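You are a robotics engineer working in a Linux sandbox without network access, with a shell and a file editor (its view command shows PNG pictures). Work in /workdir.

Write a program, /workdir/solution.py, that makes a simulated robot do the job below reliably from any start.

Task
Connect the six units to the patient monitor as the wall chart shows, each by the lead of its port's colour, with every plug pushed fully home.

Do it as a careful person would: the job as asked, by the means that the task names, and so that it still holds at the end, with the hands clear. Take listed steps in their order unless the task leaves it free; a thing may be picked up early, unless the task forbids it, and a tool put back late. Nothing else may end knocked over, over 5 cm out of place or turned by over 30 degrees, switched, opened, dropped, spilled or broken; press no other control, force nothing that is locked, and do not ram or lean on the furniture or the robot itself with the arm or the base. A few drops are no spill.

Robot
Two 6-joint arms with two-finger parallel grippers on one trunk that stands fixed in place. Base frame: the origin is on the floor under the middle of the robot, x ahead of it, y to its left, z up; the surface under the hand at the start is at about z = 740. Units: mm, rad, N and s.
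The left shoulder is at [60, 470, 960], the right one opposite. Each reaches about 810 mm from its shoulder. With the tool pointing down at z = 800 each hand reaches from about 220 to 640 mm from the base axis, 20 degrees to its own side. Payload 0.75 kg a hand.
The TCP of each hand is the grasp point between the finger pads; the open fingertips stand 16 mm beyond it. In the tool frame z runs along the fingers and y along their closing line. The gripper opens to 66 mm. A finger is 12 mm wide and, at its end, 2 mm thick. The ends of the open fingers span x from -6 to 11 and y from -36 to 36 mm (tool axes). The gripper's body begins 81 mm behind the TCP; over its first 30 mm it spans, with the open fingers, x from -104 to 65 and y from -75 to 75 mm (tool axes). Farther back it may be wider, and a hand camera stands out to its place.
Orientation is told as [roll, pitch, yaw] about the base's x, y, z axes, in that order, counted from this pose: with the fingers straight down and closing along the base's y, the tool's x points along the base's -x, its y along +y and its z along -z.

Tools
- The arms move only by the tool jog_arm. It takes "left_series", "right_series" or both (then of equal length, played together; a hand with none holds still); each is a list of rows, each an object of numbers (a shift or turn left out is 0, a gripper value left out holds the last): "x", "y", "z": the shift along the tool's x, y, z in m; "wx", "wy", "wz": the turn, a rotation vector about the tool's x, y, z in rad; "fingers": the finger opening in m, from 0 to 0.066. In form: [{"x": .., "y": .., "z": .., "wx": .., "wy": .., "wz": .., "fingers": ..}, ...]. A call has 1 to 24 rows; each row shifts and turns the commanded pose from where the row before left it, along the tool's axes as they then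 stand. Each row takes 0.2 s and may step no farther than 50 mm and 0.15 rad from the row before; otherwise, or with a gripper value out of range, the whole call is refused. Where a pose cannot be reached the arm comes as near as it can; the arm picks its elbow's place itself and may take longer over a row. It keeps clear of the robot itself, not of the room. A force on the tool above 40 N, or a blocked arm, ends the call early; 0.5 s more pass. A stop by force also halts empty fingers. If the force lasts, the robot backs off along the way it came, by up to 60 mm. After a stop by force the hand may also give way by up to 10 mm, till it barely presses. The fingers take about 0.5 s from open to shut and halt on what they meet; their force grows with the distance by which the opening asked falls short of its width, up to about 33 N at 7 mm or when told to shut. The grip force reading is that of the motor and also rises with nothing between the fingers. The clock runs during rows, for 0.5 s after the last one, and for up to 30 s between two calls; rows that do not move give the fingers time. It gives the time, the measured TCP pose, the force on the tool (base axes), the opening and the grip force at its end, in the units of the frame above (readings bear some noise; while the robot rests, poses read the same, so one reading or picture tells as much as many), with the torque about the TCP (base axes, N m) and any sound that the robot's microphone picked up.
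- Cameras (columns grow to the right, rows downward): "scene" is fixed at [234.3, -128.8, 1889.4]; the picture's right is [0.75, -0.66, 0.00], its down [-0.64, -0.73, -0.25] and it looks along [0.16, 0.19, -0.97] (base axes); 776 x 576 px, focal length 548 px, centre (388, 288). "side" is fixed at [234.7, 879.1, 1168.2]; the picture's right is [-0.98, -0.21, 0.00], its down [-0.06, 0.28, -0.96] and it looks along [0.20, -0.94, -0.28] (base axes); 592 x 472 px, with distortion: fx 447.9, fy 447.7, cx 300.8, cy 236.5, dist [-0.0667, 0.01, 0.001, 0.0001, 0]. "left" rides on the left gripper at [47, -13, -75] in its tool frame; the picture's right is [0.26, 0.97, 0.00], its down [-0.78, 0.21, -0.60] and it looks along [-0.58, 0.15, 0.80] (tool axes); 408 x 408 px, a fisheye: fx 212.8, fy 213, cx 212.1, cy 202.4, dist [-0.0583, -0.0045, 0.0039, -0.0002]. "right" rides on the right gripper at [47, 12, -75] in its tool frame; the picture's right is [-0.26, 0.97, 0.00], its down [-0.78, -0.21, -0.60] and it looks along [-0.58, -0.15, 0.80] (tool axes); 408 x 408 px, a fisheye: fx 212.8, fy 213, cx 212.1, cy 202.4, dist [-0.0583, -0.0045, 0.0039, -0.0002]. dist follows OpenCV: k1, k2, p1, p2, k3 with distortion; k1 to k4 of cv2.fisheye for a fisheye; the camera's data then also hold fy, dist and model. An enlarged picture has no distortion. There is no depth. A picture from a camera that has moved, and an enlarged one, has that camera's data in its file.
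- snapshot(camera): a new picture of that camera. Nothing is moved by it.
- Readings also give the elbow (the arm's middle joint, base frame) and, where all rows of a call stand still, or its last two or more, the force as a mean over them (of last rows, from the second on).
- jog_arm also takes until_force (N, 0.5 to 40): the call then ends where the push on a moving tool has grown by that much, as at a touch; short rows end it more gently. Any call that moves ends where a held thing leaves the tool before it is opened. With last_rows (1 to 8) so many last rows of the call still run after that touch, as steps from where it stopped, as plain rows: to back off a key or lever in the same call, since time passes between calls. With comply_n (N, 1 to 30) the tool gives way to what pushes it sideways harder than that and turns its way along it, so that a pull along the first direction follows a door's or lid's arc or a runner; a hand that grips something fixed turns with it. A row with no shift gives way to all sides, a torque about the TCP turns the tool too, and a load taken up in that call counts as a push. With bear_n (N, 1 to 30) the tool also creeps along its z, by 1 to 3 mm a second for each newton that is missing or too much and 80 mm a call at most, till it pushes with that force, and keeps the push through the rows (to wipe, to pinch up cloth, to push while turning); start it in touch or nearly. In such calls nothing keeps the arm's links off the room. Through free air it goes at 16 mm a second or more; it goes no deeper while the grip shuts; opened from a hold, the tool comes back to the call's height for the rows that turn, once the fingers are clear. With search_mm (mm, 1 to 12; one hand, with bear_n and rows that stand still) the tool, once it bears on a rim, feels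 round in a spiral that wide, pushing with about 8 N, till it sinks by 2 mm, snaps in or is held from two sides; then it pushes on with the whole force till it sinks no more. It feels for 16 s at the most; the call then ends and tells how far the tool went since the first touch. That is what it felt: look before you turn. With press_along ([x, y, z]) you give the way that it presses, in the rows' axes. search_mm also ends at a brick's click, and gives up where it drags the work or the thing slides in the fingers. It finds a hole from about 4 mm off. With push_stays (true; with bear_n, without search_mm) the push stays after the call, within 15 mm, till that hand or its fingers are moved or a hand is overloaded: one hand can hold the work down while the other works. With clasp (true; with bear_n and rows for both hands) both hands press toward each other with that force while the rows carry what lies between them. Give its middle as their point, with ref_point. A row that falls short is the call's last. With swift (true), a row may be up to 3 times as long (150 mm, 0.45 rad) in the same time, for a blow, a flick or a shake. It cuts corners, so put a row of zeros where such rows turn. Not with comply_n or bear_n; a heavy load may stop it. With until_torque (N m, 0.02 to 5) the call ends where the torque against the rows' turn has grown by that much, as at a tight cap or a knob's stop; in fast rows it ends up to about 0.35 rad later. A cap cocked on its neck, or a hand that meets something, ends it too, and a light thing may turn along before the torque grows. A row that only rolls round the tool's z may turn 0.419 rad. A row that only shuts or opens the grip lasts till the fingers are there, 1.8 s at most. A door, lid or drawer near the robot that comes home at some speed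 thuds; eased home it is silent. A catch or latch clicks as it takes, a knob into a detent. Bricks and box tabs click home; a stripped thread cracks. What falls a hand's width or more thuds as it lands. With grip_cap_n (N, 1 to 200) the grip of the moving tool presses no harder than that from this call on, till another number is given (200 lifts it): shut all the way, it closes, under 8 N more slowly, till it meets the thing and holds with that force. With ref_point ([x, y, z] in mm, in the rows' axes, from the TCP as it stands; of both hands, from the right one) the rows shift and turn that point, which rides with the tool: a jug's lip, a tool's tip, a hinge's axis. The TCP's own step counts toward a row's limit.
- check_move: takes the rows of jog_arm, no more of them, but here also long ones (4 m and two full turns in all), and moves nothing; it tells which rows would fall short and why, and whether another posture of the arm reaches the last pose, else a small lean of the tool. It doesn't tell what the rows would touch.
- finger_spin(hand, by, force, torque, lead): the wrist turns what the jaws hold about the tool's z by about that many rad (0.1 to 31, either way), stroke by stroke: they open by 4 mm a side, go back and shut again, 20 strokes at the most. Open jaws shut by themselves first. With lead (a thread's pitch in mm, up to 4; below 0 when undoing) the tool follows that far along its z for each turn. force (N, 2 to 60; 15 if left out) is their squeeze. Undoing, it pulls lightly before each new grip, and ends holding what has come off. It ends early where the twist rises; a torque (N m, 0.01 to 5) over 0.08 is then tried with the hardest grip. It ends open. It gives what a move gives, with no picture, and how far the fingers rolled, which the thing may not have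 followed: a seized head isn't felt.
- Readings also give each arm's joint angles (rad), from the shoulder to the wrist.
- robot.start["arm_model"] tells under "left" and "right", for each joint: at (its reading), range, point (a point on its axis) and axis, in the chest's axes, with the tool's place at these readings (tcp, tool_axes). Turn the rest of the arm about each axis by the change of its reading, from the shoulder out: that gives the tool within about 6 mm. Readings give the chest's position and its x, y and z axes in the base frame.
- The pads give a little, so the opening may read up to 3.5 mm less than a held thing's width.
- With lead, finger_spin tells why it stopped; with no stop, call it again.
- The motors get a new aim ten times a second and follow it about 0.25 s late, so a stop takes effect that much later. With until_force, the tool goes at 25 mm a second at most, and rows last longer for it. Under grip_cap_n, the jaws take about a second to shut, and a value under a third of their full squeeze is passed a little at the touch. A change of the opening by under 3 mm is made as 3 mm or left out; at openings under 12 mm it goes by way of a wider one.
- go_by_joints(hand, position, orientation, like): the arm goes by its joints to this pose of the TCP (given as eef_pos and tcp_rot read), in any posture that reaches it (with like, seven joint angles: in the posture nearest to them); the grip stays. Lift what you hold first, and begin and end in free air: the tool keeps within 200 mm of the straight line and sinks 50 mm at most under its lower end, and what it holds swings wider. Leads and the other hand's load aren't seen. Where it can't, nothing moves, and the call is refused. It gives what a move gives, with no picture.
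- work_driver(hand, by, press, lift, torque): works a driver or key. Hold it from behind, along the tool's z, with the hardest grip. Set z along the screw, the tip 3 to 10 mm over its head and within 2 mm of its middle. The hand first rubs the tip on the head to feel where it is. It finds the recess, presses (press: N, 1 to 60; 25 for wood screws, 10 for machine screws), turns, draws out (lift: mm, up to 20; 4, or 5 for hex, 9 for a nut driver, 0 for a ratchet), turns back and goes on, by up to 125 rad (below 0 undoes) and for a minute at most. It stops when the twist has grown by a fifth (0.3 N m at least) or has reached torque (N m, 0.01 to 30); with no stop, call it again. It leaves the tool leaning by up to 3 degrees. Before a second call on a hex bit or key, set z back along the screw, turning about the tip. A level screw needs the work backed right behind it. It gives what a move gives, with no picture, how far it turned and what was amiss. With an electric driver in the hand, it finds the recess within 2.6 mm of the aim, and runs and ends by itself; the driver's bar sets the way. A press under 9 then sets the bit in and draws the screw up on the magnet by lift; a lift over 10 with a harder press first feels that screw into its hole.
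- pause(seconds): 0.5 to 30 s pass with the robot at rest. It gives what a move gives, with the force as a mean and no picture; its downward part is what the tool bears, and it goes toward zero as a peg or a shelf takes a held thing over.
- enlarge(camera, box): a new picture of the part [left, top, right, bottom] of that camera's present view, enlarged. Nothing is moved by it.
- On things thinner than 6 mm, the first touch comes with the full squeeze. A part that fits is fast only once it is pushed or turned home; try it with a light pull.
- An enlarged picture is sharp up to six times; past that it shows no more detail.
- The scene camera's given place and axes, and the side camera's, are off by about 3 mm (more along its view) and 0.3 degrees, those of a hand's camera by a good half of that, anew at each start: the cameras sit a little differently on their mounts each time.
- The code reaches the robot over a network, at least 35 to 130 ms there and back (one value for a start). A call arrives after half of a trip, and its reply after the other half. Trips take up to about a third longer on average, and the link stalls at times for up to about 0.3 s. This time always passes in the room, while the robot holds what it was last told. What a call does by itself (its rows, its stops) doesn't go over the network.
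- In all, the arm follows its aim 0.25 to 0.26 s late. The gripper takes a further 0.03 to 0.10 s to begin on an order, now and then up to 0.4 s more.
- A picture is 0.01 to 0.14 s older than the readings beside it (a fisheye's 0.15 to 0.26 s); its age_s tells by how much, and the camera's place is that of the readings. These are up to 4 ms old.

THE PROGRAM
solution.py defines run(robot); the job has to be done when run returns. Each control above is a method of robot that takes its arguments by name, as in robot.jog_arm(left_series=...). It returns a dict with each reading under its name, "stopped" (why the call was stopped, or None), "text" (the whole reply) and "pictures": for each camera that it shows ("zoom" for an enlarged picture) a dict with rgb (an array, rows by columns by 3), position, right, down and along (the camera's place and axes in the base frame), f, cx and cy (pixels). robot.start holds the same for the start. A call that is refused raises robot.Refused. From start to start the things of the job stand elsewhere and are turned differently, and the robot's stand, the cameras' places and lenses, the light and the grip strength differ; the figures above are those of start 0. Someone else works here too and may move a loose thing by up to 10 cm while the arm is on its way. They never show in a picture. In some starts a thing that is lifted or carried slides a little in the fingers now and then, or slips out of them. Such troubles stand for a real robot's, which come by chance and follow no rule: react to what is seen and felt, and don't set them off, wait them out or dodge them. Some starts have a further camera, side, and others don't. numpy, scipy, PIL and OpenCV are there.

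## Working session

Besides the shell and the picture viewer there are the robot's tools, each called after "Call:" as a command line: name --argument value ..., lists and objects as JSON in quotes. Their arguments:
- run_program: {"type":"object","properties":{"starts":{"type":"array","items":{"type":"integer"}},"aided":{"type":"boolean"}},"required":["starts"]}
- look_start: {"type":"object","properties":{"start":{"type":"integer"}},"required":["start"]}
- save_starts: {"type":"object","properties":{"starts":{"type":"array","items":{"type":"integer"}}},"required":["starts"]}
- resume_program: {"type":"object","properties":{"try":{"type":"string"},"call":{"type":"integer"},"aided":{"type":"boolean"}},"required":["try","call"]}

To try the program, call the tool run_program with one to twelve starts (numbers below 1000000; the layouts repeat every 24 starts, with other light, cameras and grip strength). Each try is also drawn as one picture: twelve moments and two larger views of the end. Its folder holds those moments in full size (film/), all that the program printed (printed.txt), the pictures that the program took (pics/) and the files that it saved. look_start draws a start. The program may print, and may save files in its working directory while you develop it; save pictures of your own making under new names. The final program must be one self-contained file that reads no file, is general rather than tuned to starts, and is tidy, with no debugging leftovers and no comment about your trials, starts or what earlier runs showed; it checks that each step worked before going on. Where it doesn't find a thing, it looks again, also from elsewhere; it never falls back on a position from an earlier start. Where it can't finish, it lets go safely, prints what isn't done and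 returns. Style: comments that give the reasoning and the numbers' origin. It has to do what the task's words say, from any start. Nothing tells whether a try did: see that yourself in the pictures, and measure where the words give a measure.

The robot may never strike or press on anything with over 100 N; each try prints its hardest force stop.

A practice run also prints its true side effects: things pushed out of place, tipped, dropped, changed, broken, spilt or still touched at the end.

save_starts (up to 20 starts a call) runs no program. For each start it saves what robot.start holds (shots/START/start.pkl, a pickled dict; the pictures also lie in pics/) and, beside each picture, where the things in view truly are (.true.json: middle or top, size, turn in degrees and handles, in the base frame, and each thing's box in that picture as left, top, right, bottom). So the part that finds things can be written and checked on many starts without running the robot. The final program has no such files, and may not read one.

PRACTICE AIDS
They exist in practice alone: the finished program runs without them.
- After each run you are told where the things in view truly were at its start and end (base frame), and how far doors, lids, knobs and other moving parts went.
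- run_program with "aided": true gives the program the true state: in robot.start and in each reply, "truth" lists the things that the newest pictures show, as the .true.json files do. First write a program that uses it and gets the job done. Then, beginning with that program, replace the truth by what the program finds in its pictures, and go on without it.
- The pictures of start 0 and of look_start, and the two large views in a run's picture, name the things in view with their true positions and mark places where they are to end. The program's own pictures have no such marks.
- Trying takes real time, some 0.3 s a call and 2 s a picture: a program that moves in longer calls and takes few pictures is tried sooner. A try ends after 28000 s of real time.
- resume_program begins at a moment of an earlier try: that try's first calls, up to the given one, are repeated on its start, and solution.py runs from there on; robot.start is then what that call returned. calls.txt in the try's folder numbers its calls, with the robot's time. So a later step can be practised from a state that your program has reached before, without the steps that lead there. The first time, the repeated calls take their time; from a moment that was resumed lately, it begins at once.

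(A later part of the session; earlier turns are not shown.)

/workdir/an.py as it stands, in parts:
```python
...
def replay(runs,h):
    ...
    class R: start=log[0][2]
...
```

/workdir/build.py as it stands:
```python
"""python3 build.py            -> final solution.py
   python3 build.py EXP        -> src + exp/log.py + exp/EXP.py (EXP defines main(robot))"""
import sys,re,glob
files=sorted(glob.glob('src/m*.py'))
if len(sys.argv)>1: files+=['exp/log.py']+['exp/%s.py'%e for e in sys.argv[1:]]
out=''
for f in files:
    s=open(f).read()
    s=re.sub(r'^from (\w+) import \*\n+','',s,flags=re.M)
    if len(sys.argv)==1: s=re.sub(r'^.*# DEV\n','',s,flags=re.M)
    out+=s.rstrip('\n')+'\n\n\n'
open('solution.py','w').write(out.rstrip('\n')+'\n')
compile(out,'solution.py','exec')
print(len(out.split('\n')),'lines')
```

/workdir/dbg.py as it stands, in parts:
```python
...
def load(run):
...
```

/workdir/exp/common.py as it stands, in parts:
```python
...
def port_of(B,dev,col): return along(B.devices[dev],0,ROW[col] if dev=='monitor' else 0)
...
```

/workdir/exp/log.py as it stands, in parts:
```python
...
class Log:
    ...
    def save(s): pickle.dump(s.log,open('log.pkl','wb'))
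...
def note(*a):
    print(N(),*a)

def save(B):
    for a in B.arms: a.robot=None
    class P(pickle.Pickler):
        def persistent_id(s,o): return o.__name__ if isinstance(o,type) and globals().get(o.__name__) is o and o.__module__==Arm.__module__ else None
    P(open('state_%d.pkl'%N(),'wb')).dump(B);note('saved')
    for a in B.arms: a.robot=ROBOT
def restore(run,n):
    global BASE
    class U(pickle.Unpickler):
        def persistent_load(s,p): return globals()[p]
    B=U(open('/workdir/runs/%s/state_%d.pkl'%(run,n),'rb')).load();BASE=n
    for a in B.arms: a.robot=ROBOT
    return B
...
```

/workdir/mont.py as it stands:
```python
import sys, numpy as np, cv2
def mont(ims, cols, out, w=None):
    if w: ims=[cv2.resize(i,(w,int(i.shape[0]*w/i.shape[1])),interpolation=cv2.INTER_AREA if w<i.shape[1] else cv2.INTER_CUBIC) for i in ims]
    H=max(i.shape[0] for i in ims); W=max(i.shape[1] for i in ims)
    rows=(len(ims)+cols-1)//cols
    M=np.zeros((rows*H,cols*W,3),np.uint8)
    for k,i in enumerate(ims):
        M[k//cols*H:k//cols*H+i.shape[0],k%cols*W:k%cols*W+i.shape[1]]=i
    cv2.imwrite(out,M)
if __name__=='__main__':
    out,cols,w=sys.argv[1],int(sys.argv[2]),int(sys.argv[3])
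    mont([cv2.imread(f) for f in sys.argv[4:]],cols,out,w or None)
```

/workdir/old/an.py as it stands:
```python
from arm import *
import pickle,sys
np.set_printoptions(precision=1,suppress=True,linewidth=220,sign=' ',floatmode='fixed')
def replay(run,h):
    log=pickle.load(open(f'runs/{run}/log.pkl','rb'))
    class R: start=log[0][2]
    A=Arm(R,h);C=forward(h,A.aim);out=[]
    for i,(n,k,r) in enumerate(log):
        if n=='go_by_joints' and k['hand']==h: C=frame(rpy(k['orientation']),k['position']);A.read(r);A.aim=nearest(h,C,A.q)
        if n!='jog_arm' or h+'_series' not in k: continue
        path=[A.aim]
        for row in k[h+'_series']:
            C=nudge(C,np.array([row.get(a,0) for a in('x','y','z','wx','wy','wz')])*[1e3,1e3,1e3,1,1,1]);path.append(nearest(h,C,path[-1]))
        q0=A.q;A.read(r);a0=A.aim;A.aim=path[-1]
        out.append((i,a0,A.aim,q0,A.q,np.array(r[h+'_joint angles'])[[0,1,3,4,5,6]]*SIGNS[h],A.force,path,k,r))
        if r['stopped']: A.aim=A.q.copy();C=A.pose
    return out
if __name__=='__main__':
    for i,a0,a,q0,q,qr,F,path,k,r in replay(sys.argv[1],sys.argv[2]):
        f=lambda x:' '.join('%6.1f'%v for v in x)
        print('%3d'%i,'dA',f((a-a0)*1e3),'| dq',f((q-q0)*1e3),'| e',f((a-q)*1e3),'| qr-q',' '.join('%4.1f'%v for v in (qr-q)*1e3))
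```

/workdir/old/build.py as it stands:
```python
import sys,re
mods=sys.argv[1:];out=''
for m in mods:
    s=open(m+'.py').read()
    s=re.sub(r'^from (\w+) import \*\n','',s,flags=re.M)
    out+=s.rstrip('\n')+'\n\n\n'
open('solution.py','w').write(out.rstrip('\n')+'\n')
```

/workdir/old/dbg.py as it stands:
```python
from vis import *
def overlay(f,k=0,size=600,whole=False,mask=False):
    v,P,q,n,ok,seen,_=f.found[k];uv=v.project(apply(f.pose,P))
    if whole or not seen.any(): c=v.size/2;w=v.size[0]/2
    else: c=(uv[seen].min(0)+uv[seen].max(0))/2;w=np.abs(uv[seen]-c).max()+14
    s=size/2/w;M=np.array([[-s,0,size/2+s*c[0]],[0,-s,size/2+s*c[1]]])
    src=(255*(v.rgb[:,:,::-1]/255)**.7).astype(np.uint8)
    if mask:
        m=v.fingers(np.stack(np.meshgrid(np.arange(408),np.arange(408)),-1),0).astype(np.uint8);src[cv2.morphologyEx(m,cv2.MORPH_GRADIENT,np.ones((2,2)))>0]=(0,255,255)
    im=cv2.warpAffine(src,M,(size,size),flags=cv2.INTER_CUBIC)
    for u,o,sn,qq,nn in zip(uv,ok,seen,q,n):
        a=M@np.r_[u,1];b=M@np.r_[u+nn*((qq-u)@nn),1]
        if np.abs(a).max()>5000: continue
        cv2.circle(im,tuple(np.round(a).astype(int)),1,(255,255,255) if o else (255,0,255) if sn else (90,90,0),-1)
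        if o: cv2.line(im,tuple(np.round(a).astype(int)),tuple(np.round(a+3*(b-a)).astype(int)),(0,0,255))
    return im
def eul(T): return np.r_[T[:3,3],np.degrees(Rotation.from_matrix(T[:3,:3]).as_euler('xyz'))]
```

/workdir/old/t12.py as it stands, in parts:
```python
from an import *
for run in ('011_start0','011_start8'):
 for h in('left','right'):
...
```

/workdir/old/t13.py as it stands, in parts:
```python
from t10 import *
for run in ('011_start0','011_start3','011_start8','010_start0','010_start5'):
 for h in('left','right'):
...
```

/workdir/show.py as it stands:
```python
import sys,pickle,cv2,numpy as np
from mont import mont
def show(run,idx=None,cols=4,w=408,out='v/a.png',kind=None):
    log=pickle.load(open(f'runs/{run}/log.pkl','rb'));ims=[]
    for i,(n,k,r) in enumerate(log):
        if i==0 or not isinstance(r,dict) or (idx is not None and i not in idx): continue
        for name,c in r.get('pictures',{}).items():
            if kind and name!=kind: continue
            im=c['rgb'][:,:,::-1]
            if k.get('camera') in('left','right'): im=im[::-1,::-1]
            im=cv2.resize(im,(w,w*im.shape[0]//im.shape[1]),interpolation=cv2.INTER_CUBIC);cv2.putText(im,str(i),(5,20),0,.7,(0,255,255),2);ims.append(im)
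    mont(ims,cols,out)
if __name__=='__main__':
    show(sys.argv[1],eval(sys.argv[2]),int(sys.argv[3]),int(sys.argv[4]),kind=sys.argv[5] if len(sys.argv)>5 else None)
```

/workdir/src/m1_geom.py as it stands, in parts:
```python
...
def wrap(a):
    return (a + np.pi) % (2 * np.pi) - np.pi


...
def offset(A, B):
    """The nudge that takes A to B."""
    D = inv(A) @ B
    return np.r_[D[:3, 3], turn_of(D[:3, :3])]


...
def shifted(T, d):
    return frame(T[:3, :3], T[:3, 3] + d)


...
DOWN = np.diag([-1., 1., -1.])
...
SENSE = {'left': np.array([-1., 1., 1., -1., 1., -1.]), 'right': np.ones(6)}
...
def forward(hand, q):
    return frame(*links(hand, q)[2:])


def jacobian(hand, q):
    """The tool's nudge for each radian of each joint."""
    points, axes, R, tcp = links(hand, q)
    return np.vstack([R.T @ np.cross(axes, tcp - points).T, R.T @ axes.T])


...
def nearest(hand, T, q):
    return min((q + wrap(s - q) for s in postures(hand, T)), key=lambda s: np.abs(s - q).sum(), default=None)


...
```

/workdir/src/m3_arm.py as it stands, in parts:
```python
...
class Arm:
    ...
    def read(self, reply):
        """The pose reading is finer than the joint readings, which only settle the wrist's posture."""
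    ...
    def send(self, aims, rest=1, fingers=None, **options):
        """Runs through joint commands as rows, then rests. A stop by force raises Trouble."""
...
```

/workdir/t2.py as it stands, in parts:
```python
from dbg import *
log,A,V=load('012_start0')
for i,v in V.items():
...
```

Call:
resume_program --try "014_start0" --call 63

```text
start 0: the program ran to its end; ended at 164 s after 25 calls; force stops 0; side effects: pm blue lead a is still touched; picture: runs/016_start0/film.png
truly, at the start (base frame, mm): red lead middle [367.0, 210.0, 743.0]; red plug middle [372.0, 341.0, 747.0], turned -7.0 degrees; red plug middle [417.0, 335.0, 747.0], turned -7.0 degrees; blue lead middle [457.0, 209.0, 744.0]; blue plug middle [462.0, 339.0, 747.0], turned -21.0 degrees; blue plug middle [505.0, 323.0, 747.0], turned -21.0 degrees; yellow lead middle [385.0, 20.0, 743.0]; yellow plug middle [348.0, 116.0, 747.0], turned 8.0 degrees; yellow plug middle [394.0, 123.0, 747.0], turned 8.0 degrees; orange lead middle [486.0, 119.0, 743.0]; orange plug middle [439.0, 27.0, 747.0], turned 166.0 degrees; orange plug middle [483.0, 16.0, 747.0], turned 166.0 degrees; green lead middle [263.0, -135.0, 743.0]; green plug middle [282.0, -263.0, 747.0], turned -161.0 degrees; green plug middle [325.0, -248.0, 747.0], turned -161.0 degrees; black lead middle [415.0, -226.0, 743.0]
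truly, at the end (base frame, mm): red lead middle [367.0, 210.0, 743.0]; red plug middle [372.0, 341.0, 747.0], turned -7.0 degrees; red plug middle [417.0, 335.0, 747.0], turned -7.0 degrees; blue lead middle [445.0, 101.0, 756.0]; blue plug middle [529.0, 56.0, 781.0], turned -99.0 degrees; blue plug middle [469.0, 257.0, 747.0], turned -21.0 degrees; yellow lead middle [385.0, 20.0, 743.0]; yellow plug middle [348.0, 116.0, 747.0], turned 8.0 degrees; yellow plug middle [394.0, 123.0, 747.0], turned 8.0 degrees; orange lead middle [488.0, 112.0, 743.0]; orange plug middle [458.0, 12.0, 747.0], turned 172.0 degrees; orange plug middle [483.0, 16.0, 747.0], turned 165.0 degrees; green lead middle [263.0, -135.0, 743.0]; green plug middle [282.0, -263.0, 747.0], turned -161.0 degrees; green plug middle [325.0, -248.0, 747.0], turned -161.0 degrees; black lead middle [415.0, -226.0, 743.0]
64 back [-11.37   3.87  -3.     0.12   0.05   0.27] F [ 9.27 -8.42 -5.6 ] 16.7 []
65 at [-9.31 -0.46  1.86  0.02  0.07  0.01] F [-6.09  6.3   3.3 ] 16.7 []
66 at [-5.83 -1.21  1.94 -0.31 -0.02 -0.32] F [-6.93  7.08  3.9 ] 16.7 []
67 at [-4.78  0.23 -0.02  0.25 -0.03 -0.04] F [-6.16  6.7   4.1 ] 16.7 []
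68 at [-2.59 -1.15  0.21 -0.04 -0.06  0.18] F [-7.06  6.65  4.4 ] 16.7 []
69 at [-2.5  -0.69 -1.27 -0.03  0.01 -0.04] F [-2.3   1.65  2.4 ] 16.7 []
70 fix [-0.44 -0.1   1.11  0.16 -0.08  0.16] F [-4.47  4.44  0.2 ] 16.7 []
71 fix [-2.1   0.39 -2.51 -0.02  0.23 -0.16] F [ 5.16 -4.94 -4.7 ] 16.7 []
72 fix [-0.43  0.47 -0.42  0.17  0.13 -0.24] F [ 0.31  0.56 -5.2 ] 16.7 []
73 saved
74 push [-0.1  -0.72  0.8   0.08  0.04 -0.21] F [-3.17  2.55 -3.96] 16.7 []
75 push [ 0.15 -1.05  1.67  0.04  0.17 -0.14] F [-7.11  5.13 -2.34] 16.7 []
76 push [ 1.09 -0.57  2.44 -0.23  0.32  0.25] F [-10.8    7.92  -1.32] 16.7 []
77 push [ 1.39 -0.52  2.6  -0.38  0.53  0.37] F [-14.89  11.28  -0.57] 16.7 []
78 push [ 1.39 -0.52  2.6  -0.38  0.53  0.37] F [-15.34  11.71  -0.36] 16.7 []
79 push [ 1.9  -0.3   2.32 -0.37  0.78  0.42] F [-18.87  14.07   0.97] 16.7 []
80 push [ 3.13 -0.18  2.57 -0.38  0.67  0.48] F [-20.91  14.95   2.86] 16.7 []
81 push [ 3.96 -0.45  2.35 -0.3   0.68  0.44] F [-22.32  15.95   3.75] 16.7 []
82 push [ 4.9  -0.18  2.49 -0.25  0.88  0.48] F [-24.79  16.78   4.68] 16.7 []
83 push [ 5.03 -0.25  2.4  -0.25  1.    0.47] F [-27.61  18.68   5.83] 16.7 []
84 push [ 8.21 -0.76  2.37 -0.26  0.8   0.47] F [-21.67  14.69   2.93] 16.7 ['heard: snap']
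85 push [ 9.49 -0.83  2.34 -0.11  0.8   0.4 ] F [-25.5   17.34   5.19] 16.7 []
86 push [ 9.55 -0.93  2.17  0.18  1.04  0.22] F [-28.61  19.2    6.16] 16.7 []
87 push [ 9.68 -0.92  2.08  0.27  1.17  0.18] F [-32.19  21.22   8.23] 16.7 []
88 saved
calls 25 real 51 s, in calls 50 s
```

```bash
cd /workdir; cat > t5.py <<'EOF'
from an import *
for i,a0,a,q0,q,qr,F,path,k,r,(sag,play) in replay('014_start0+016_start0','left'):
    if i<63: continue
    f=lambda x:' '.join('%5.1f'%v for v in np.clip(x,-999,999))
    T=forward('left',q);J=jacobian('left',q);R=T[:3,:3];tau=J.T@np.r_[R.T@F*1e-3,R.T@r['left_ft_torque']]
    print('%3d'%i,'dA',f((a-a0)*1e3),'| dq',f((q-q0)*1e3),'| e',f((a-q-sag)*1e3),'| raw',f((a-qr-sag)*1e3),'| tau',f(tau))
EOF
python3 t5.py; python3 show.py 016_start0 None 2 600
```

```text
 63 dA   9.9  17.4 -34.7 -22.8  -7.5  34.3 | dq   5.4  22.4 -40.5 -16.4   0.3  27.5 | e   3.4  11.1  -0.5   4.2  -5.8  -7.6 | raw   3.7  11.9  -1.0   7.4  -3.8 -11.1 | tau   0.5  -0.5   2.0  -0.3   1.0   0.1
 64 dA -11.3 -50.6  60.4  27.3  -1.2 -42.1 | dq  -2.5 -20.1  50.3  33.4  -3.9 -47.8 | e  -5.4 -19.7   9.4  -1.9  -3.2  -1.8 | raw  -6.6 -20.1  10.2   1.8  -4.2  -6.2 | tau  -0.9   1.3  -2.2   0.3  -1.3  -0.0
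 65 dA  -1.1  30.8 -35.2 -26.2   8.7  33.0 | dq  -2.1  -0.6 -19.8 -29.9   5.5  35.8 | e  -4.4  11.8  -5.9   1.8   0.1  -4.6 | raw  -3.7  10.9  -5.9   1.6  -0.3  -4.2 | tau   0.9  -0.6   1.7  -0.2   1.0   0.0
 66 dA   8.7   9.6 -11.7  -0.3  -9.3   4.6 | dq   6.1   4.9  -9.7  -2.9 -10.4   8.9 | e  -1.9  16.6  -7.9   4.4   1.2  -8.9 | raw  -2.1  15.6  -8.6   3.3   2.4 -10.6 | tau   1.3  -0.6   2.0  -0.2   1.5   0.1
 67 dA   1.7   8.8 -10.6  -3.7  13.7   5.2 | dq   0.0   8.0  -8.3  -1.0  10.6   4.5 | e  -0.2  17.4 -10.2   1.6   4.3  -8.3 | raw  -0.4  17.4 -10.2   3.5   4.1 -10.4 | tau   1.2  -1.1   1.4  -0.3   1.0  -0.1
 68 dA   3.7   3.9  -8.8  -7.6  -9.5   7.8 | dq   1.0   6.3 -13.9  -9.8   1.8   6.2 | e   2.5  15.0  -5.0   3.7  -6.9  -6.7 | raw   1.3  16.3  -7.0   2.8  -3.3  -5.7 | tau   1.1  -1.0   1.7  -0.2   1.4   0.0
 69 dA   4.0  -0.3  13.2  -1.1  -4.9   6.3 | dq   2.0   1.3   2.6   3.7  -5.8  -0.7 | e   4.5  13.4   5.5  -1.1  -6.0   0.3 | raw   3.3  12.0   6.2   2.7  -6.2  -5.3 | tau  -0.1  -1.1  -0.0   0.1   0.1   0.1
 70 dA   2.7 -11.5 -17.2  -6.4   7.2   9.5 | dq   1.7   0.1  -9.2 -10.2   7.6  14.1 | e   5.6   1.8  -2.5   2.6  -6.4  -4.3 | raw   5.0   2.5  -2.0   7.2  -5.9  -9.9 | tau   0.6   0.8   1.8  -0.3   0.6   0.0
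 71 dA   1.0 -12.0  21.4   9.1 -13.0 -11.3 | dq   1.8   0.6  10.1   5.5 -12.3  -6.9 | e   4.8 -10.9   8.8   6.3  -7.0  -8.7 | raw   4.1  -9.5   7.4   5.4  -4.9 -10.1 | tau  -0.7   1.7  -0.6   0.1  -0.7   0.1
 72 dA  -3.7  -5.7 -21.4  -7.1  12.0   8.9 | dq   1.6  -0.6  -6.3  -6.7   3.3  13.5 | e  -0.4 -15.9  -6.3   5.9   1.7 -13.2 | raw   0.4 -15.2  -6.0   5.3   1.1 -13.2 | tau   0.3   3.1   1.8  -0.4  -0.1  -0.0
 74 dA   2.0   3.2  -6.6  -5.4  -0.1   7.6 | dq  -1.5   0.0  -4.1  -2.7   2.2   1.7 | e   3.0 -12.7  -8.8   3.2  -0.5  -7.4 | raw   4.4 -11.9  -8.5   4.9   0.1  -9.6 | tau   0.1   3.0   2.6  -0.4   0.3   0.1
 75 dA   2.0   3.3  -6.6  -5.5  -0.0   7.6 | dq   0.2  -0.6  -4.0 -11.1   2.3  10.4 | e   4.8  -8.8 -11.5   8.8  -2.8 -10.2 | raw   4.3  -8.7 -12.1   8.4  -1.9 -11.0 | tau   0.0   2.9   3.6  -0.6   0.8   0.1
 76 dA   2.0   3.3  -6.7  -5.5   0.0   7.6 | dq   1.9   0.1  -5.4 -12.5   2.6   6.1 | e   5.0  -5.6 -12.7  15.7  -5.4  -8.6 | raw   4.3  -5.4 -13.8  16.8  -3.9 -10.4 | tau   0.5   3.2   4.9  -0.9   1.7   0.0
 77 dA   2.0   3.3  -6.7  -5.6   0.0   7.7 | dq   1.3  -0.0  -3.1 -11.1   0.2   8.4 | e   5.6  -2.3 -16.4  21.3  -5.5  -9.4 | raw   4.3  -2.1 -16.5  23.3  -3.8 -12.7 | tau   0.6   3.6   6.3  -1.1   2.2   0.1
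 78 dA   2.0   3.3  -6.8  -5.6   0.1   7.7 | dq   0.0   0.0   0.0   0.0   0.0   0.0 | e   7.6   1.0 -23.1  15.7  -5.4  -1.6 | raw   6.3   1.3 -23.3  17.7  -3.7  -5.0 | tau   0.7   3.5   6.5  -1.1   2.2   0.1
 79 dA   2.0   3.3  -6.8  -5.6   0.1   7.8 | dq   1.6   1.5  -5.0 -13.1   1.4  13.3 | e   7.9   2.9 -25.0  23.1  -6.7  -7.2 | raw   8.2   2.6 -25.1  23.0  -6.6  -8.3 | tau   0.6   3.4   7.3  -1.3   2.7   0.1
 80 dA   1.9   3.4  -6.9  -5.7   0.1   7.8 | dq   1.2   2.2  -4.4   0.5   0.8   0.6 | e   8.7   4.0 -27.5  16.9  -7.4  -0.0 | raw   9.2   3.0 -27.0  19.3  -8.4  -1.5 | tau   0.6   2.6   7.4  -1.3   3.0   0.0
 81 dA   1.9   3.4  -6.9  -5.7   0.2   7.8 | dq   0.6   2.9  -5.3  -3.7   1.3   6.1 | e  10.1   4.5 -29.0  14.8  -8.5   1.7 | raw   9.1   4.5 -29.9  18.6  -8.2  -0.6 | tau   0.6   2.4   7.6  -1.3   3.2   0.1
 82 dA   1.9   3.4  -7.0  -5.8   0.2   7.9 | dq   2.0   1.6  -6.4 -13.1   2.1  14.9 | e  10.0   6.4 -29.6  22.2 -10.3  -5.3 | raw  11.1   5.9 -27.8  24.8 -12.0  -8.8 | tau   0.3   2.2   8.1  -1.4   3.5   0.1
 83 dA   1.9   3.4  -7.0  -5.8   0.3   7.9 | dq   0.5   0.6  -2.2  -6.2   0.6   6.4 | e  11.4   9.2 -34.4  22.6 -10.6  -3.8 | raw  11.0   8.4 -33.8  24.0 -12.7  -3.9 | tau   0.2   2.1   8.7  -1.6   3.8   0.1
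 84 dA   1.9   3.5  -7.1  -5.9   0.3   7.9 | dq   2.7   7.9 -13.9  -1.8   0.8   6.1 | e  10.6   4.9 -27.4  18.5 -11.1  -2.0 | raw  10.9   4.9 -26.9  22.1 -12.4  -6.9 | tau   0.4   2.8   7.5  -1.4   3.3  -0.0
 85 dA   1.9   3.5  -7.1  -5.9   0.3   8.0 | dq   1.2   3.4  -7.1  -5.2   2.1   9.8 | e  11.3   5.0 -27.4  17.8 -12.8  -3.8 | raw  11.8   6.5 -28.0  21.2 -12.0  -8.0 | tau   0.3   2.0   8.0  -1.4   3.5   0.1
 86 dA   1.9   3.5  -7.2  -5.9   0.4   8.0 | dq   0.4   1.2  -4.6 -12.0   3.2  17.8 | e  12.8   7.4 -30.0  23.8 -15.6 -13.6 | raw  11.7   8.0 -30.2  24.3 -15.6 -15.0 | tau   0.1   1.9   8.7  -1.5   3.9   0.1
 87 dA   1.9   3.5  -7.2  -6.0   0.4   8.0 | dq   0.4   0.7  -2.6  -6.4   1.5   8.1 | e  14.3  10.2 -34.7  24.3 -16.7 -13.7 | raw  13.6   9.6 -34.4  25.3 -18.2 -13.9 | tau  -0.1   1.3   9.3  -1.5   4.3   0.2
```

View /workdir/v/a.png

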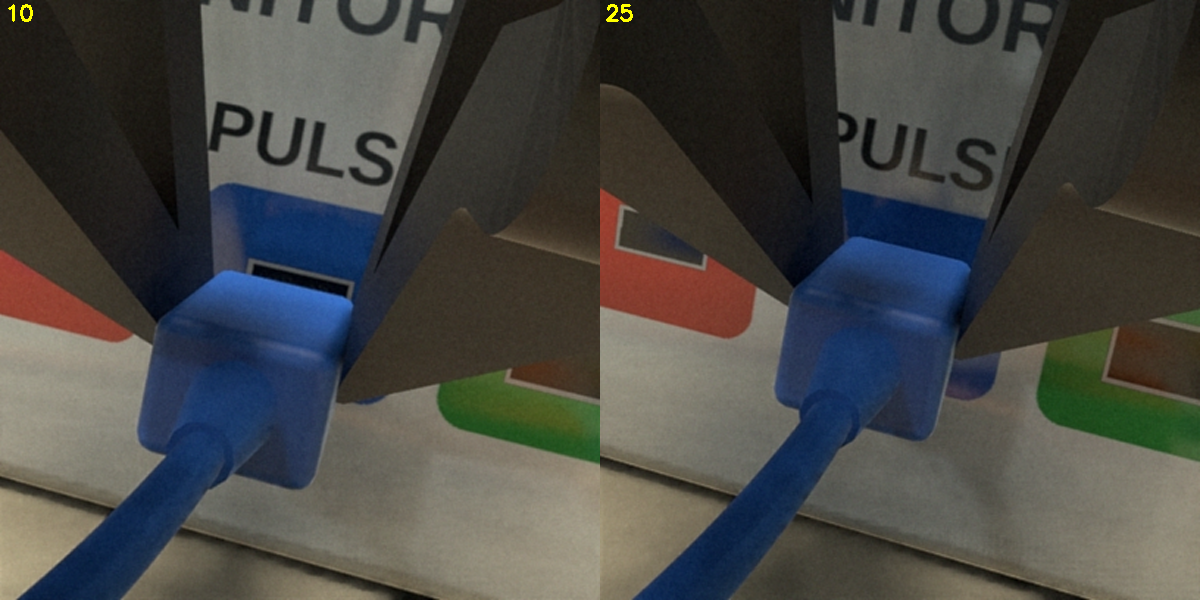

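```bash
cd /workdir && cat > exp/e6.py <<'EOF'
def main(robot):
    B=restore('016_start0',88);A=B.arms[0];col='blue';P=port_of(B,'monitor',col)
    def rep(tag):
        r=A.reply;qr=np.array(r['left_joint angles'])[[0,1,3,4,5,6]]*SENSE['left']
        note(tag,r['left_eef_pos'],r['left_tcp_rot'],'F',P[:3,:3].T@A.force,r['left_ft_torque'],'e',((A.aim-qr)*1e3).round())
    def step(d,rest=3):
        T=shifted(forward(A.hand,A.aim),d*P[:3,0]);A.send([nearest(A.hand,T,A.aim)],rest=rest);rep('step %.1f'%d)
    step(-3)
    for i in range(4): A.send([],rest=3);rep('zero')
    for i in range(3): A.read(robot.pause(seconds=.5));rep('pause')
    for i in range(4): step(.01)
    for i in range(3): step(1);step(-1)
    for i in range(3): step(-8);step(8)
EOF
python3 build.py common e6
```

```text
1090 lines
```

Call:
resume_program --try "016_start0" --call 88

```text
start 0: the program ran to its end; ended at 197 s after 24 calls; force stops 0; side effects: pm blue lead a is still touched; picture: runs/017_start0/film.png
truly, at the start (base frame, mm): red lead middle [367.0, 210.0, 743.0]; red plug middle [372.0, 341.0, 747.0], turned -7.0 degrees; red plug middle [417.0, 335.0, 747.0], turned -7.0 degrees; blue lead middle [457.0, 209.0, 744.0]; blue plug middle [462.0, 339.0, 747.0], turned -21.0 degrees; blue plug middle [505.0, 323.0, 747.0], turned -21.0 degrees; yellow lead middle [385.0, 20.0, 743.0]; yellow plug middle [348.0, 116.0, 747.0], turned 8.0 degrees; yellow plug middle [394.0, 123.0, 747.0], turned 8.0 degrees; orange lead middle [486.0, 119.0, 743.0]; orange plug middle [439.0, 27.0, 747.0], turned 166.0 degrees; orange plug middle [483.0, 16.0, 747.0], turned 166.0 degrees; green lead middle [263.0, -135.0, 743.0]; green plug middle [282.0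, -263.0, 747.0], turned -161.0 degrees; green plug middle [325.0, -248.0, 747.0], turned -161.0 degrees; black lead middle [415.0, -226.0, 743.0]
truly, at the end (base frame, mm): red lead middle [367.0, 210.0, 743.0]; red plug middle [372.0, 341.0, 747.0], turned -7.0 degrees; red plug middle [417.0, 335.0, 747.0], turned -7.0 degrees; blue lead middle [445.0, 101.0, 755.0]; blue plug middle [529.0, 55.0, 780.0], turned -99.0 degrees; blue plug middle [469.0, 257.0, 747.0], turned -21.0 degrees; yellow lead middle [385.0, 20.0, 743.0]; yellow plug middle [348.0, 116.0, 747.0], turned 8.0 degrees; yellow plug middle [394.0, 123.0, 747.0], turned 8.0 degrees; orange lead middle [488.0, 112.0, 743.0]; orange plug middle [458.0, 12.0, 747.0], turned 172.0 degrees; orange plug middle [483.0, 16.0, 747.0], turned 165.0 degrees; green lead middle [263.0, -135.0, 743.0]; green plug middle [282.0, -263.0, 747.0], turned -161.0 degrees; green plug middle [325.0, -248.0, 747.0], turned -161.0 degrees; black lead middle [415.0, -226.0, 743.0]
 e [ 12. -22. -28.  30. -14. -15.]
95 pause [520.7, 43.8, 794.9] [0.016, -0.783, -0.238] F [-18.05  10.45   2.04] [0.07, 0.3, 0.07] e [ 12. -22. -28.  30. -14. -15.]
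96 pause [520.7, 43.8, 794.9] [0.016, -0.783, -0.238] F [-17.9   10.45   1.93] [0.04, 0.24, 0.05] e [ 12. -22. -28.  30. -14. -15.]
97 step 0.0 [520.7, 43.8, 794.9] [0.016, -0.783, -0.238] F [-17.8   10.38   1.88] [0.08, 0.29, 0.09] e [ 12. -22. -28.  30. -14. -15.]
98 step 0.0 [520.7, 43.8, 794.9] [0.016, -0.783, -0.238] F [-17.6   10.56   1.81] [0.05, 0.29, 0.08] e [ 12. -22. -28.  30. -14. -15.]
99 step 0.0 [520.8, 43.8, 794.9] [0.016, -0.783, -0.238] F [-17.53  10.46   1.65] [0.07, 0.31, 0.08] e [ 12. -22. -28.  30. -14. -15.]
100 step 0.0 [520.8, 43.8, 794.9] [0.014, -0.784, -0.235] F [-17.43   9.84   1.72] [0.16, 0.23, 0.22] e [ 12. -24. -28.  29. -14. -11.]
101 step 1.0 [520.8, 43.8, 794.9] [0.014, -0.784, -0.235] F [-17.09   9.14   1.36] [0.27, 0.25, 0.28] e [ 13. -20. -33.  25. -14.  -5.]
102 step -1.0 [520.8, 43.8, 794.9] [0.016, -0.784, -0.237] F [-17.27   9.77   1.61] [0.15, 0.28, 0.19] e [ 12. -24. -28.  29. -14. -11.]
103 step 1.0 [520.8, 43.8, 794.9] [0.016, -0.784, -0.239] F [-20.7   13.27   1.78] [0.22, 0.12, 0.08] e [ 13. -20. -33.  25. -14.  -7.]
104 step -1.0 [520.8, 43.8, 794.9] [0.017, -0.784, -0.239] F [-16.7    9.91   1.19] [0.13, 0.22, 0.19] e [ 12. -24. -28.  29. -14. -13.]
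105 step 1.0 [520.8, 43.8, 794.9] [0.017, -0.784, -0.239] F [-19.48  12.61   2.58] [0.12, 0.12, 0.11] e [ 13. -20. -33.  25. -14.  -7.]
106 step -1.0 [520.8, 43.8, 794.9] [0.017, -0.784, -0.239] F [-17.34  10.12   1.79] [0.22, 0.29, 0.22] e [ 12. -24. -28.  29. -14. -13.]
107 step -8.0 [520.3, 43.7, 794.2] [0.01, -0.799, -0.236] F [ 3.22 -5.9  -3.81] [0.15, 0.1, 0.26] e [  3. -41.  -5.  11.  -7.  -3.]
108 step 8.0 [520.8, 43.9, 794.6] [0.016, -0.787, -0.245] F [-19.09  13.28   0.52] [0.04, 0.01, -0.14] e [ 12. -22. -33.  15.  -7.  -4.]
109 step -8.0 [520.3, 43.8, 794.2] [0.012, -0.797, -0.239] F [ 5.07 -6.59 -4.86] [0.11, 0.1, 0.22] e [  3. -39.  -5.  12.  -6.  -8.]
110 step 8.0 [520.8, 44.0, 794.7] [0.019, -0.787, -0.25] F [-16.71  11.91  -0.88] [0.03, 0.09, -0.15] e [ 10. -20. -35.  18.  -5. -11.]
111 step -8.0 [520.4, 43.8, 794.3] [0.012, -0.798, -0.239] F [ 5.16 -6.63 -5.46] [0.11, 0.13, 0.25] e [  3. -39.  -5.  14.  -6. -10.]
112 step 8.0 [520.8, 44.0, 794.7] [0.019, -0.787, -0.25] F [-17.02  11.95  -0.28] [0.03, 0.05, -0.17] e [ 10. -20. -35.  16.  -5.  -9.]
calls 24 real 52 s, in calls 52 s
```

```bash
cd /workdir && head -8 runs/017_start0/printed.txt; python3 - <<'EOF'
import pickle
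l=pickle.load(open('/workdir/runs/017_start0/log.pkl','rb'))
for i in (1,9,12,13): print(l[i][1])
EOF
```

```text
89 step -3.0 [520.7, 43.8, 794.9] [0.017, -0.783, -0.239] F [-18.4   10.66   2.47] [0.07, 0.24, 0.06] e [ 12. -22. -28.  30. -14. -15.]
90 zero [520.7, 43.8, 794.9] [0.016, -0.783, -0.239] F [-18.14  10.37   2.42] [0.05, 0.25, 0.11] e [ 12. -22. -28.  30. -14. -15.]
91 zero [520.7, 43.8, 794.9] [0.016, -0.783, -0.239] F [-17.61  10.03   1.79] [0.07, 0.3, 0.09] e [ 12. -22. -28.  30. -14. -15.]
92 zero [520.7, 43.8, 794.9] [0.016, -0.783, -0.238] F [-18.01  10.31   2.02] [0.04, 0.23, 0.08] e [ 12. -22. -28.  30. -14. -15.]
93 zero [520.7, 43.8, 794.9] [0.016, -0.783, -0.238] F [-17.87  10.34   1.8 ] [0.05, 0.26, 0.07] e [ 12. -22. -28.  30. -14. -15.]
94 pause [520.7, 43.8, 794.9] [0.016, -0.783, -0.238] F [-17.84  10.19   1.65] [0.08, 0.27, 0.06] e [ 12. -22. -28.  30. -14. -15.]
95 pause [520.7, 43.8, 794.9] [0.016, -0.783, -0.238] F [-18.05  10.45   2.04] [0.07, 0.3, 0.07] e [ 12. -22. -28.  30. -14. -15.]
96 pause [520.7, 43.8, 794.9] [0.016, -0.783, -0.238] F [-17.9   10.45   1.93] [0.04, 0.24, 0.05] e [ 12. -22. -28.  30. -14. -15.]
{'left_series': [{'x': 0.0020011, 'y': -0.0002186, 'z': -0.0022243, 'wx': 0.0, 'wy': 0.0, 'wz': -0.0}, {'x': 0.0, 'y': 0.0, 'z': 0.0, 'wx': 0.0, 'wy': 0.0, 'wz': 0.0}, {'x': 0.0, 'y': 0.0, 'z': 0.0, 'wx': 0.0, 'wy': 0.0, 'wz': 0.0}, {'x': 0.0, 'y': 0.0, 'z': 0.0, 'wx': 0.0, 'wy': 0.0, 'wz': 0.0}]}
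{'left_series': [{'x': -6.7e-06, 'y': 7e-07, 'z': 7.4e-06, 'wx': -0.0, 'wy': 0.0, 'wz': 0.0}, {'x': 0.0, 'y': 0.0, 'z': 0.0, 'wx': 0.0, 'wy': 0.0, 'wz': 0.0}, {'x': 0.0, 'y': 0.0, 'z': 0.0, 'wx': 0.0, 'wy': 0.0, 'wz': 0.0}, {'x': 0.0, 'y': 0.0, 'z': 0.0, 'wx': 0.0, 'wy': 0.0, 'wz': 0.0}]}
{'left_series': [{'x': -6.7e-06, 'y': 7e-07, 'z': 7.4e-06, 'wx': -0.0, 'wy': 0.0, 'wz': 0.0}, {'x': 0.0, 'y': 0.0, 'z': 0.0, 'wx': 0.0, 'wy': 0.0, 'wz': 0.0}, {'x': 0.0, 'y': 0.0, 'z': 0.0, 'wx': 0.0, 'wy': 0.0, 'wz': 0.0}, {'x': 0.0, 'y': 0.0, 'z': 0.0, 'wx': 0.0, 'wy': 0.0, 'wz': 0.0}]}
{'left_series': [{'x': -0.000667, 'y': 7.29e-05, 'z': 0.0007414, 'wx': -0.0, 'wy': 0.0, 'wz': -0.0}, {'x': 0.0, 'y': 0.0, 'z': 0.0, 'wx': 0.0, 'wy': 0.0, 'wz': 0.0}, {'x': 0.0, 'y': 0.0, 'z': 0.0, 'wx': 0.0, 'wy': 0.0, 'wz': 0.0}, {'x': 0.0, 'y': 0.0, 'z': 0.0, 'wx': 0.0, 'wy': 0.0, 'wz': 0.0}]}
```

```bash
cd /workdir && cat old/e2.py 2>/dev/null | head -30; python3 an.py 010_start5 left 0 | cut -c1-175 | head -44
```

```text
from expbase import *
def main(robot):
    rng=np.random.default_rng(1)
    for h,s in(('left',1),('right',-1)):
        A=Arm(robot,h)
        T=frame(DOWN,[300,s*350,1050]);q=nearest(h,T,A.q)
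        r=robot.go_by_joints(hand=h,position=[300,s*350,1050],orientation=[0,0,0]);A.read(r);A.aim=q
        if s==1: print(r['text'])
        print(h,'e',(A.aim-A.q)*1e3)
        for p,yaw in(([400,s*60,900],0),([420,s*350,900],-.2*s),([300,s*300,900],1.2*s)):
            A.go(frame(rpy([0,-.785,yaw]),p));q0=A.aim.copy()
            for k in range(4):
                A.swing(q0+(-1)**k*.04*np.array([1,1,-1,1,1,1]),hold=1)
            A.send([],hold=3)
            for k in range(8):
                A.send([A.aim+.005*np.array([1,1,-1,1,1,1])],hold=0 if k%2 else 1)
            for k in range(6):
                A.send([A.aim+.002*np.array([1,1,-1,1,1,1])],hold=1)
        A.go(frame(DOWN,[300,s*400,1050]))
  2 dA -655.6  794.6 -314.9  955.3 -632.4 -999.0 | dq -651.5  781.4 -305.8  936.8 -633.8 -999.0 | e-sag   -0.2   12.6    1.6   10.9   -5.3  -17.1 | play  1.8 12.5  8.2  2.7  3
  3 dA   40.0   40.0  -40.0   40.0   40.0   40.0 | dq   43.9   37.0  -29.1   47.7   26.2   24.8 | e-sag   -4.2   16.0   -9.4    2.9    8.4   -2.0 | play  1.8 12.7  8.2  2.7  3
  4 dA  -80.0  -80.0   80.0  -80.0  -80.0  -80.0 | dq  -82.6  -49.1   53.5  -74.5  -63.2  -70.5 | e-sag   -1.5  -15.5   17.2   -2.0   -8.1  -11.4 | play  1.8 12.4  8.2  2.7  3
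  5 dA   80.0   80.0  -80.0   80.0   80.0   80.0 | dq   81.7   46.8  -53.5   71.4   66.4   72.0 | e-sag   -3.2   18.2   -9.3    6.0    5.1   -3.4 | play  1.8 12.6  8.2  2.7  3
  6 dA  -80.0  -80.0   80.0  -80.0  -80.0  -80.0 | dq  -83.3  -45.4   55.8  -73.7  -64.9  -71.1 | e-sag    0.0  -17.0   14.8    0.3   -9.7  -12.3 | play  1.8 12.4  8.1  2.7  3
  7 dA    0.0    0.0    0.0    0.0    0.0    0.0 | dq    0.0    0.0    0.0    0.0    0.0    0.0 | e-sag    0.0  -17.0   14.8    0.3   -9.7  -12.3 | play  1.8 12.4  8.1  2.7  3
  8 dA    5.0    5.0   -5.0    5.0    5.0    5.0 | dq    2.2   -0.7    3.2    1.6   -1.6   -2.4 | e-sag    2.8  -11.3    6.6    3.7   -3.1   -4.9 | play  1.8 12.4  8.1  2.7  3
  9 dA    5.0    5.0   -5.0    5.0    5.0    5.0 | dq    5.1    0.6   -0.4    7.9   -0.4   -0.5 | e-sag    2.7   -6.9    2.0    0.8    2.3    0.5 | play  1.8 12.4  8.1  2.7  3
 10 dA    5.0    5.0   -5.0    5.0    5.0    5.0 | dq    5.8   -0.2    0.2   -0.1    4.0   11.1 | e-sag    1.9   -1.6   -3.2    5.9    3.3   -5.5 | play  1.8 12.4  8.1  2.7  3
 11 dA    5.0    5.0   -5.0    5.0    5.0    5.0 | dq    6.8    0.7   -0.8    9.8    2.5   -1.1 | e-sag    0.1    2.6   -7.5    1.1    5.7    0.6 | play  1.8 12.4  8.1  2.7  3
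 12 dA    5.0    5.0   -5.0    5.0    5.0    5.0 | dq    2.1   -1.0   -5.2    8.6    4.9    3.0 | e-sag    3.1    8.6   -7.3   -2.6    5.8    2.6 | play  1.8 12.4  8.2  2.7  3
 13 dA    5.0    5.0   -5.0    5.0    5.0    5.0 | dq    5.8    3.4   -8.9    1.1   12.3    5.6 | e-sag    2.3   10.3   -3.4    1.2   -1.5    2.1 | play  1.8 12.4  8.2  2.7  3
 14 dA    5.0    5.0   -5.0    5.0    5.0    5.0 | dq    4.1    6.7   -8.8    4.1    6.8    6.0 | e-sag    3.2    8.7    0.4    2.0   -3.3    1.1 | play  1.8 12.4  8.2  2.7  3
 15 dA    5.0    5.0   -5.0    5.0    5.0    5.0 | dq    4.0    1.5    1.6    9.1    2.6    0.9 | e-sag    4.3   12.1   -6.2   -2.1   -0.9    5.2 | play  1.8 12.4  8.2  2.7  3
 16 dA    2.0    2.0   -2.0    2.0    2.0    2.0 | dq    2.1    0.5   -0.4    0.1    0.4    3.5 | e-sag    4.2   13.7   -7.9   -0.2    0.8    3.7 | play  1.8 12.4  8.2  2.7  3
 17 dA    2.0    2.0   -2.0    2.0    2.0    2.0 | dq    4.5    2.1   -2.4   -0.3    1.1    1.5 | e-sag    1.6   13.6   -7.4    2.2    1.7    4.2 | play  1.8 12.5  8.2  2.7  3
 18 dA    2.0    2.0   -2.0    2.0    2.0    2.0 | dq    0.3    5.7   -5.3    3.2    6.3    3.6 | e-sag    3.3    9.9   -4.1    0.9   -2.7    2.6 | play  1.8 12.5  8.2  2.7  3
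 19 dA    2.0    2.0   -2.0    2.0    2.0    2.0 | dq    1.3    0.7    0.5    3.4   -1.4   -2.0 | e-sag    4.0   11.2   -6.6   -0.5    0.7    6.6 | play  1.8 12.5  8.2  2.7  3
 20 dA    2.0    2.0   -2.0    2.0    2.0    2.0 | dq    4.0    0.9   -3.0   -1.3    1.4    5.0 | e-sag    2.0   12.4   -5.6    2.8    1.3    3.6 | play  1.8 12.5  8.2  2.7  3
 21 dA    2.0    2.0   -2.0    2.0    2.0    2.0 | dq    1.3    5.6   -4.9    3.7    5.1    3.0 | e-sag    2.7    8.9   -2.7    1.0   -1.8    2.6 | play  1.8 12.5  8.2  2.7  3
 22 dA  714.0 -587.4  888.2  880.9 -766.1 -306.8 | dq  717.7 -573.2  876.2  910.1 -766.6 -327.5 | e-sag   -1.0  -14.1    8.4  -22.8   -2.2   23.2 | play  1.8  8.0  7.7  2.7  3
 23 dA   40.0   40.0  -40.0   40.0   40.0   40.0 | dq   40.5   18.9  -24.6    4.9   32.3   82.4 | e-sag   -1.5    7.3   -6.9   12.1    5.4  -19.2 | play  1.8  8.2  7.7  2.7  3
 24 dA  -80.0  -80.0   80.0  -80.0  -80.0  -80.0 | dq  -73.6  -68.3   68.0  -77.1  -74.6  -87.0 | e-sag   -7.9   -5.5    5.0    9.6    0.4  -12.2 | play  1.8  7.7  7.7  2.7  3
 25 dA   80.0   80.0  -80.0   80.0   80.0   80.0 | dq   77.3   68.1  -67.2  102.0   72.8   56.2 | e-sag   -5.2    7.4   -7.8  -12.7    7.1   11.6 | play  1.8  8.2  7.7  2.7  3
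 26 dA  -80.0  -80.0   80.0  -80.0  -80.0  -80.0 | dq  -81.6  -66.7   62.2 -154.0  -72.2   -1.4 | e-sag   -3.5   -6.9   10.0   61.6    0.0  -67.0 | play  1.8  7.7  7.7  2.7  3
 27 dA    0.0    0.0    0.0    0.0    0.0    0.0 | dq    0.5    0.5   -0.3   -4.4   -0.9    2.3 | e-sag   -4.0   -7.4   10.3   66.1    0.9  -69.3 | play  1.8  7.7  7.7  2.7  3
 28 dA    5.0    5.0   -5.0    5.0    5.0    5.0 | dq   -0.7   -0.6    0.3    1.1    1.6    0.1 | e-sag    1.7   -1.8    5.0   69.9    4.3  -64.4 | play  1.8  7.7  7.7  2.7  3
 29 dA    5.0    5.0   -5.0    5.0    5.0    5.0 | dq    1.5    0.2    0.1   16.6   10.3   -5.5 | e-sag    5.2    3.0   -0.1   58.2   -1.1  -53.9 | play  1.8  7.7  7.7  2.7  3
 30 dA    5.0    5.0   -5.0    5.0    5.0    5.0 | dq    7.6    0.4    0.2   20.1    1.6   -2.6 | e-sag    2.6    7.6   -5.3   43.1    2.2  -46.3 | play  1.8  7.7  7.7  2.7  3
 31 dA    5.0    5.0   -5.0    5.0    5.0    5.0 | dq    8.8    4.0   -5.8  -19.7    3.1   31.4 | e-sag   -1.2    8.7   -4.5   67.8    4.2  -72.7 | play  1.8  7.7  7.7  2.7  3
 32 dA    5.0    5.0   -5.0    5.0    5.0    5.0 | dq   -1.3    7.7   -6.7   33.1   11.1  -28.5 | e-sag    5.0    6.1   -2.8   39.7   -2.0  -39.2 | play  1.8  7.8  7.7  2.7  3
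 33 dA    5.0    5.0   -5.0    5.0    5.0    5.0 | dq   10.3    4.5   -6.4   -7.1   -1.0   26.3 | e-sag   -0.3    6.7   -1.4   51.8    4.0  -60.6 | play  1.8  7.8  7.7  2.7  3
 34 dA    5.0    5.0   -5.0    5.0    5.0    5.0 | dq    0.0    6.7   -2.6   41.0   12.0  -38.8 | e-sag    4.7    5.2   -3.7   15.7   -3.1  -16.7 | play  1.8  7.9  7.7  2.7  3
 35 dA    5.0    5.0   -5.0    5.0    5.0    5.0 | dq    9.9    3.7   -4.0   25.1   -1.0  -16.2 | e-sag   -0.2    6.5   -4.8   -4.3    2.9    4.5 | play  1.8  7.9  7.7  2.7  3
 36 dA    2.0    2.0   -2.0    2.0    2.0    2.0 | dq    0.3    4.4   -1.3   -0.8    5.2    8.4 | e-sag    1.5    4.2   -5.5   -1.6   -0.3   -1.9 | play  1.8  7.9  7.7  2.7  3
 37 dA    2.0    2.0   -2.0    2.0    2.0    2.0 | dq    0.2   -0.8   -3.3  -20.0    0.4   21.2 | e-sag    3.3    6.9   -4.2   20.4    1.3  -21.1 | play  1.8  7.9  7.7  2.7  3
 38 dA    2.0    2.0   -2.0    2.0    2.0    2.0 | dq    5.3    1.0   -3.1  -32.5    1.1   41.3 | e-sag    0.1    8.0   -3.1   54.9    2.3  -60.4 | play  1.8  8.0  7.7  2.7  3
 39 dA    2.0    2.0   -2.0    2.0    2.0    2.0 | dq   -0.5    2.9   -3.9   -3.4    2.2   -0.4 | e-sag    2.6    7.1   -1.2   60.4    2.1  -57.9 | play  1.8  8.0  7.7  2.7  3
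 40 dA    2.0    2.0   -2.0    2.0    2.0    2.0 | dq    4.6    1.8   -2.5    0.8   -1.3    2.6 | e-sag   -0.0    7.4   -0.7   61.6    5.5  -58.6 | play  1.8  8.0  7.7  2.7  3
 41 dA    2.0    2.0   -2.0    2.0    2.0    2.0 | dq    0.5    3.8   -1.2    0.2    1.7    2.7 | e-sag    1.5    5.7   -1.5   63.3    5.8  -59.2 | play  1.8  8.0  7.7  2.7  3
 42 dA -630.1  297.1 -418.4 -999.0  999.0 -508.3 | dq -628.9  291.8 -414.0 -999.0  999.0 -559.8 | e-sag    0.2   13.6   -7.3   -6.1   -2.9   -7.8 | play  1.8  9.4  6.9  2.7  3
 43 dA   40.0   40.0  -40.0   40.0   40.0   40.0 | dq   36.9   37.8  -35.9   31.6   34.6   29.4 | e-sag    3.4   16.3  -11.5    2.1    2.4    2.8 | play  1.8  9.6  6.9  2.7  3
 44 dA  -80.0  -80.0   80.0  -80.0  -80.0  -80.0 | dq  -77.4  -53.5   60.7  -73.3  -69.1  -72.5 | e-sag    0.8  -11.0    7.8   -4.1   -8.4   -4.7 | play  1.8  9.2  6.9  2.7  3
 45 dA   80.0   80.0  -80.0   80.0   80.0   80.0 | dq   78.9   57.3  -65.8   75.0   71.4   75.3 | e-sag    1.9   12.5   -6.3    0.3    0.1   -0.0 | play  1.8  9.7  6.9  2.7  3
```

```bash
cd /workdir && cat > t7.py <<'EOF'
from an import *
D=[]
for run in ['010_start0','010_start5','011_start0','011_start3','011_start8','012_start0','013_start0','013_start8','014_start0']:
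  for h in ('left','right'):
    sl=np.zeros(6)
    for i,a0,a,q0,q,qr,F,path,k,r,(sag,play) in replay(run,h):
        for p0,p1 in zip(path,path[1:]): sl=np.clip(sl+p1-p0,-play,play)
        if abs(q[4])<.35 or (np.abs(sl)<play*.9).any() or np.abs(a-a0).max()<1e-4 or r['stopped']: continue
        qc=q+sag+sl   # inferred true command
        if np.abs(qc-a).max()>.03: continue
        Ta,Tc=forward(h,a),forward(h,qc)
        ea=Rotation.from_matrix(Ta[:3,:3]@DOWN).as_euler('xyz');ec=Rotation.from_matrix(Tc[:3,:3]@DOWN).as_euler('xyz')
        D.append(np.r_[Ta[:3,3],ea*1e3,a*1e3,Tc[:3,3]-Ta[:3,3],wrap(ec-ea)*1e3,(qc-a)*1e3,offset(Ta,Tc)*[1,1,1,1e3,1e3,1e3]])
D=np.array(D);np.save('v/D.npy',D);print(len(D));print(D[:,12:].std(0));print(np.corrcoef(D[:,18:24].T));print(np.corrcoef(D[:,24:].T))
for j,nm in enumerate('x y z r p yw q0 q1 q2 q3 q4 q5'.split()):
    f=np.linspace(1/30,2,60000) if j<3 else np.linspace(1/60,.8,150000);r=D[:,12+j]-D[:,12+j].mean();r=np.clip(r/r.std(),-2,2)
    S=np.concatenate([np.abs(np.exp(2j*np.pi*ff[:,None]*D[:,j])@r) for ff in np.array_split(f,50)])/np.sqrt(len(r));print(nm,'%.4f'%(1/f[S.argmax()]),'%.1f'%S.max())
EOF
python3 t7.py
```

```text
410
[1.   0.89 1.15 4.65 3.01 4.89 2.94 3.48 4.56 4.55 3.94 5.17 1.01 0.97 1.08 2.94 2.83 3.36]
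[[ 1.   -0.11 -0.01 -0.19  0.02  0.38]
 [-0.11  1.   -0.61  0.02  0.08 -0.  ]
 [-0.01 -0.61  1.    0.03 -0.46 -0.02]
 [-0.19  0.02  0.03  1.   -0.09 -0.63]
 [ 0.02  0.08 -0.46 -0.09  1.    0.07]
 [ 0.38 -0.   -0.02 -0.63  0.07  1.  ]]
[[ 1.    0.07  0.1  -0.04  0.28 -0.06]
 [ 0.07  1.   -0.1  -0.35  0.08 -0.17]
 [ 0.1  -0.1   1.    0.1   0.1   0.02]
 [-0.04 -0.35  0.1   1.   -0.03  0.06]
 [ 0.28  0.08  0.1  -0.03  1.   -0.11]
 [-0.06 -0.17  0.02  0.06 -0.11  1.  ]]
x 0.9572 3.6
y 0.7457 3.3
z 1.3821 2.8
r 1.3203 3.0
p 59.8687 3.2
yw 24.0157 3.1
q0 1.6804 3.2
q1 22.2623 3.3
q2 6.4591 3.3
q3 1.6621 2.9
q4 5.6768 3.1
q5 34.2037 3.5
```

```bash
cd /workdir && cat > exp/e6.py <<'EOF'
def main(robot):
    B=restore('016_start0',88);A=B.arms[0];col='blue';P=port_of(B,'monitor',col);out=[]
    def rep(tag):
        r=A.reply;out.append('%s %s %s F %s M %s'%(tag,forward('left',A.aim)[:3,3],r['left_eef_pos'],A.force,r['left_ft_torque']))
    def step(d,rest=3):
        T=shifted(forward(A.hand,A.aim),np.array(d));A.send([nearest(A.hand,T,A.aim)],rest=rest);rep('')
    step([-4,0,0])
    for i in range(22): step([-.3,0,0])
    out.append('z')
    for i in range(14): step([0,0,-.3])
    open('out.txt','w').write('\n'.join(out))
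EOF
python3 build.py common e6
```

```text
1088 lines
```

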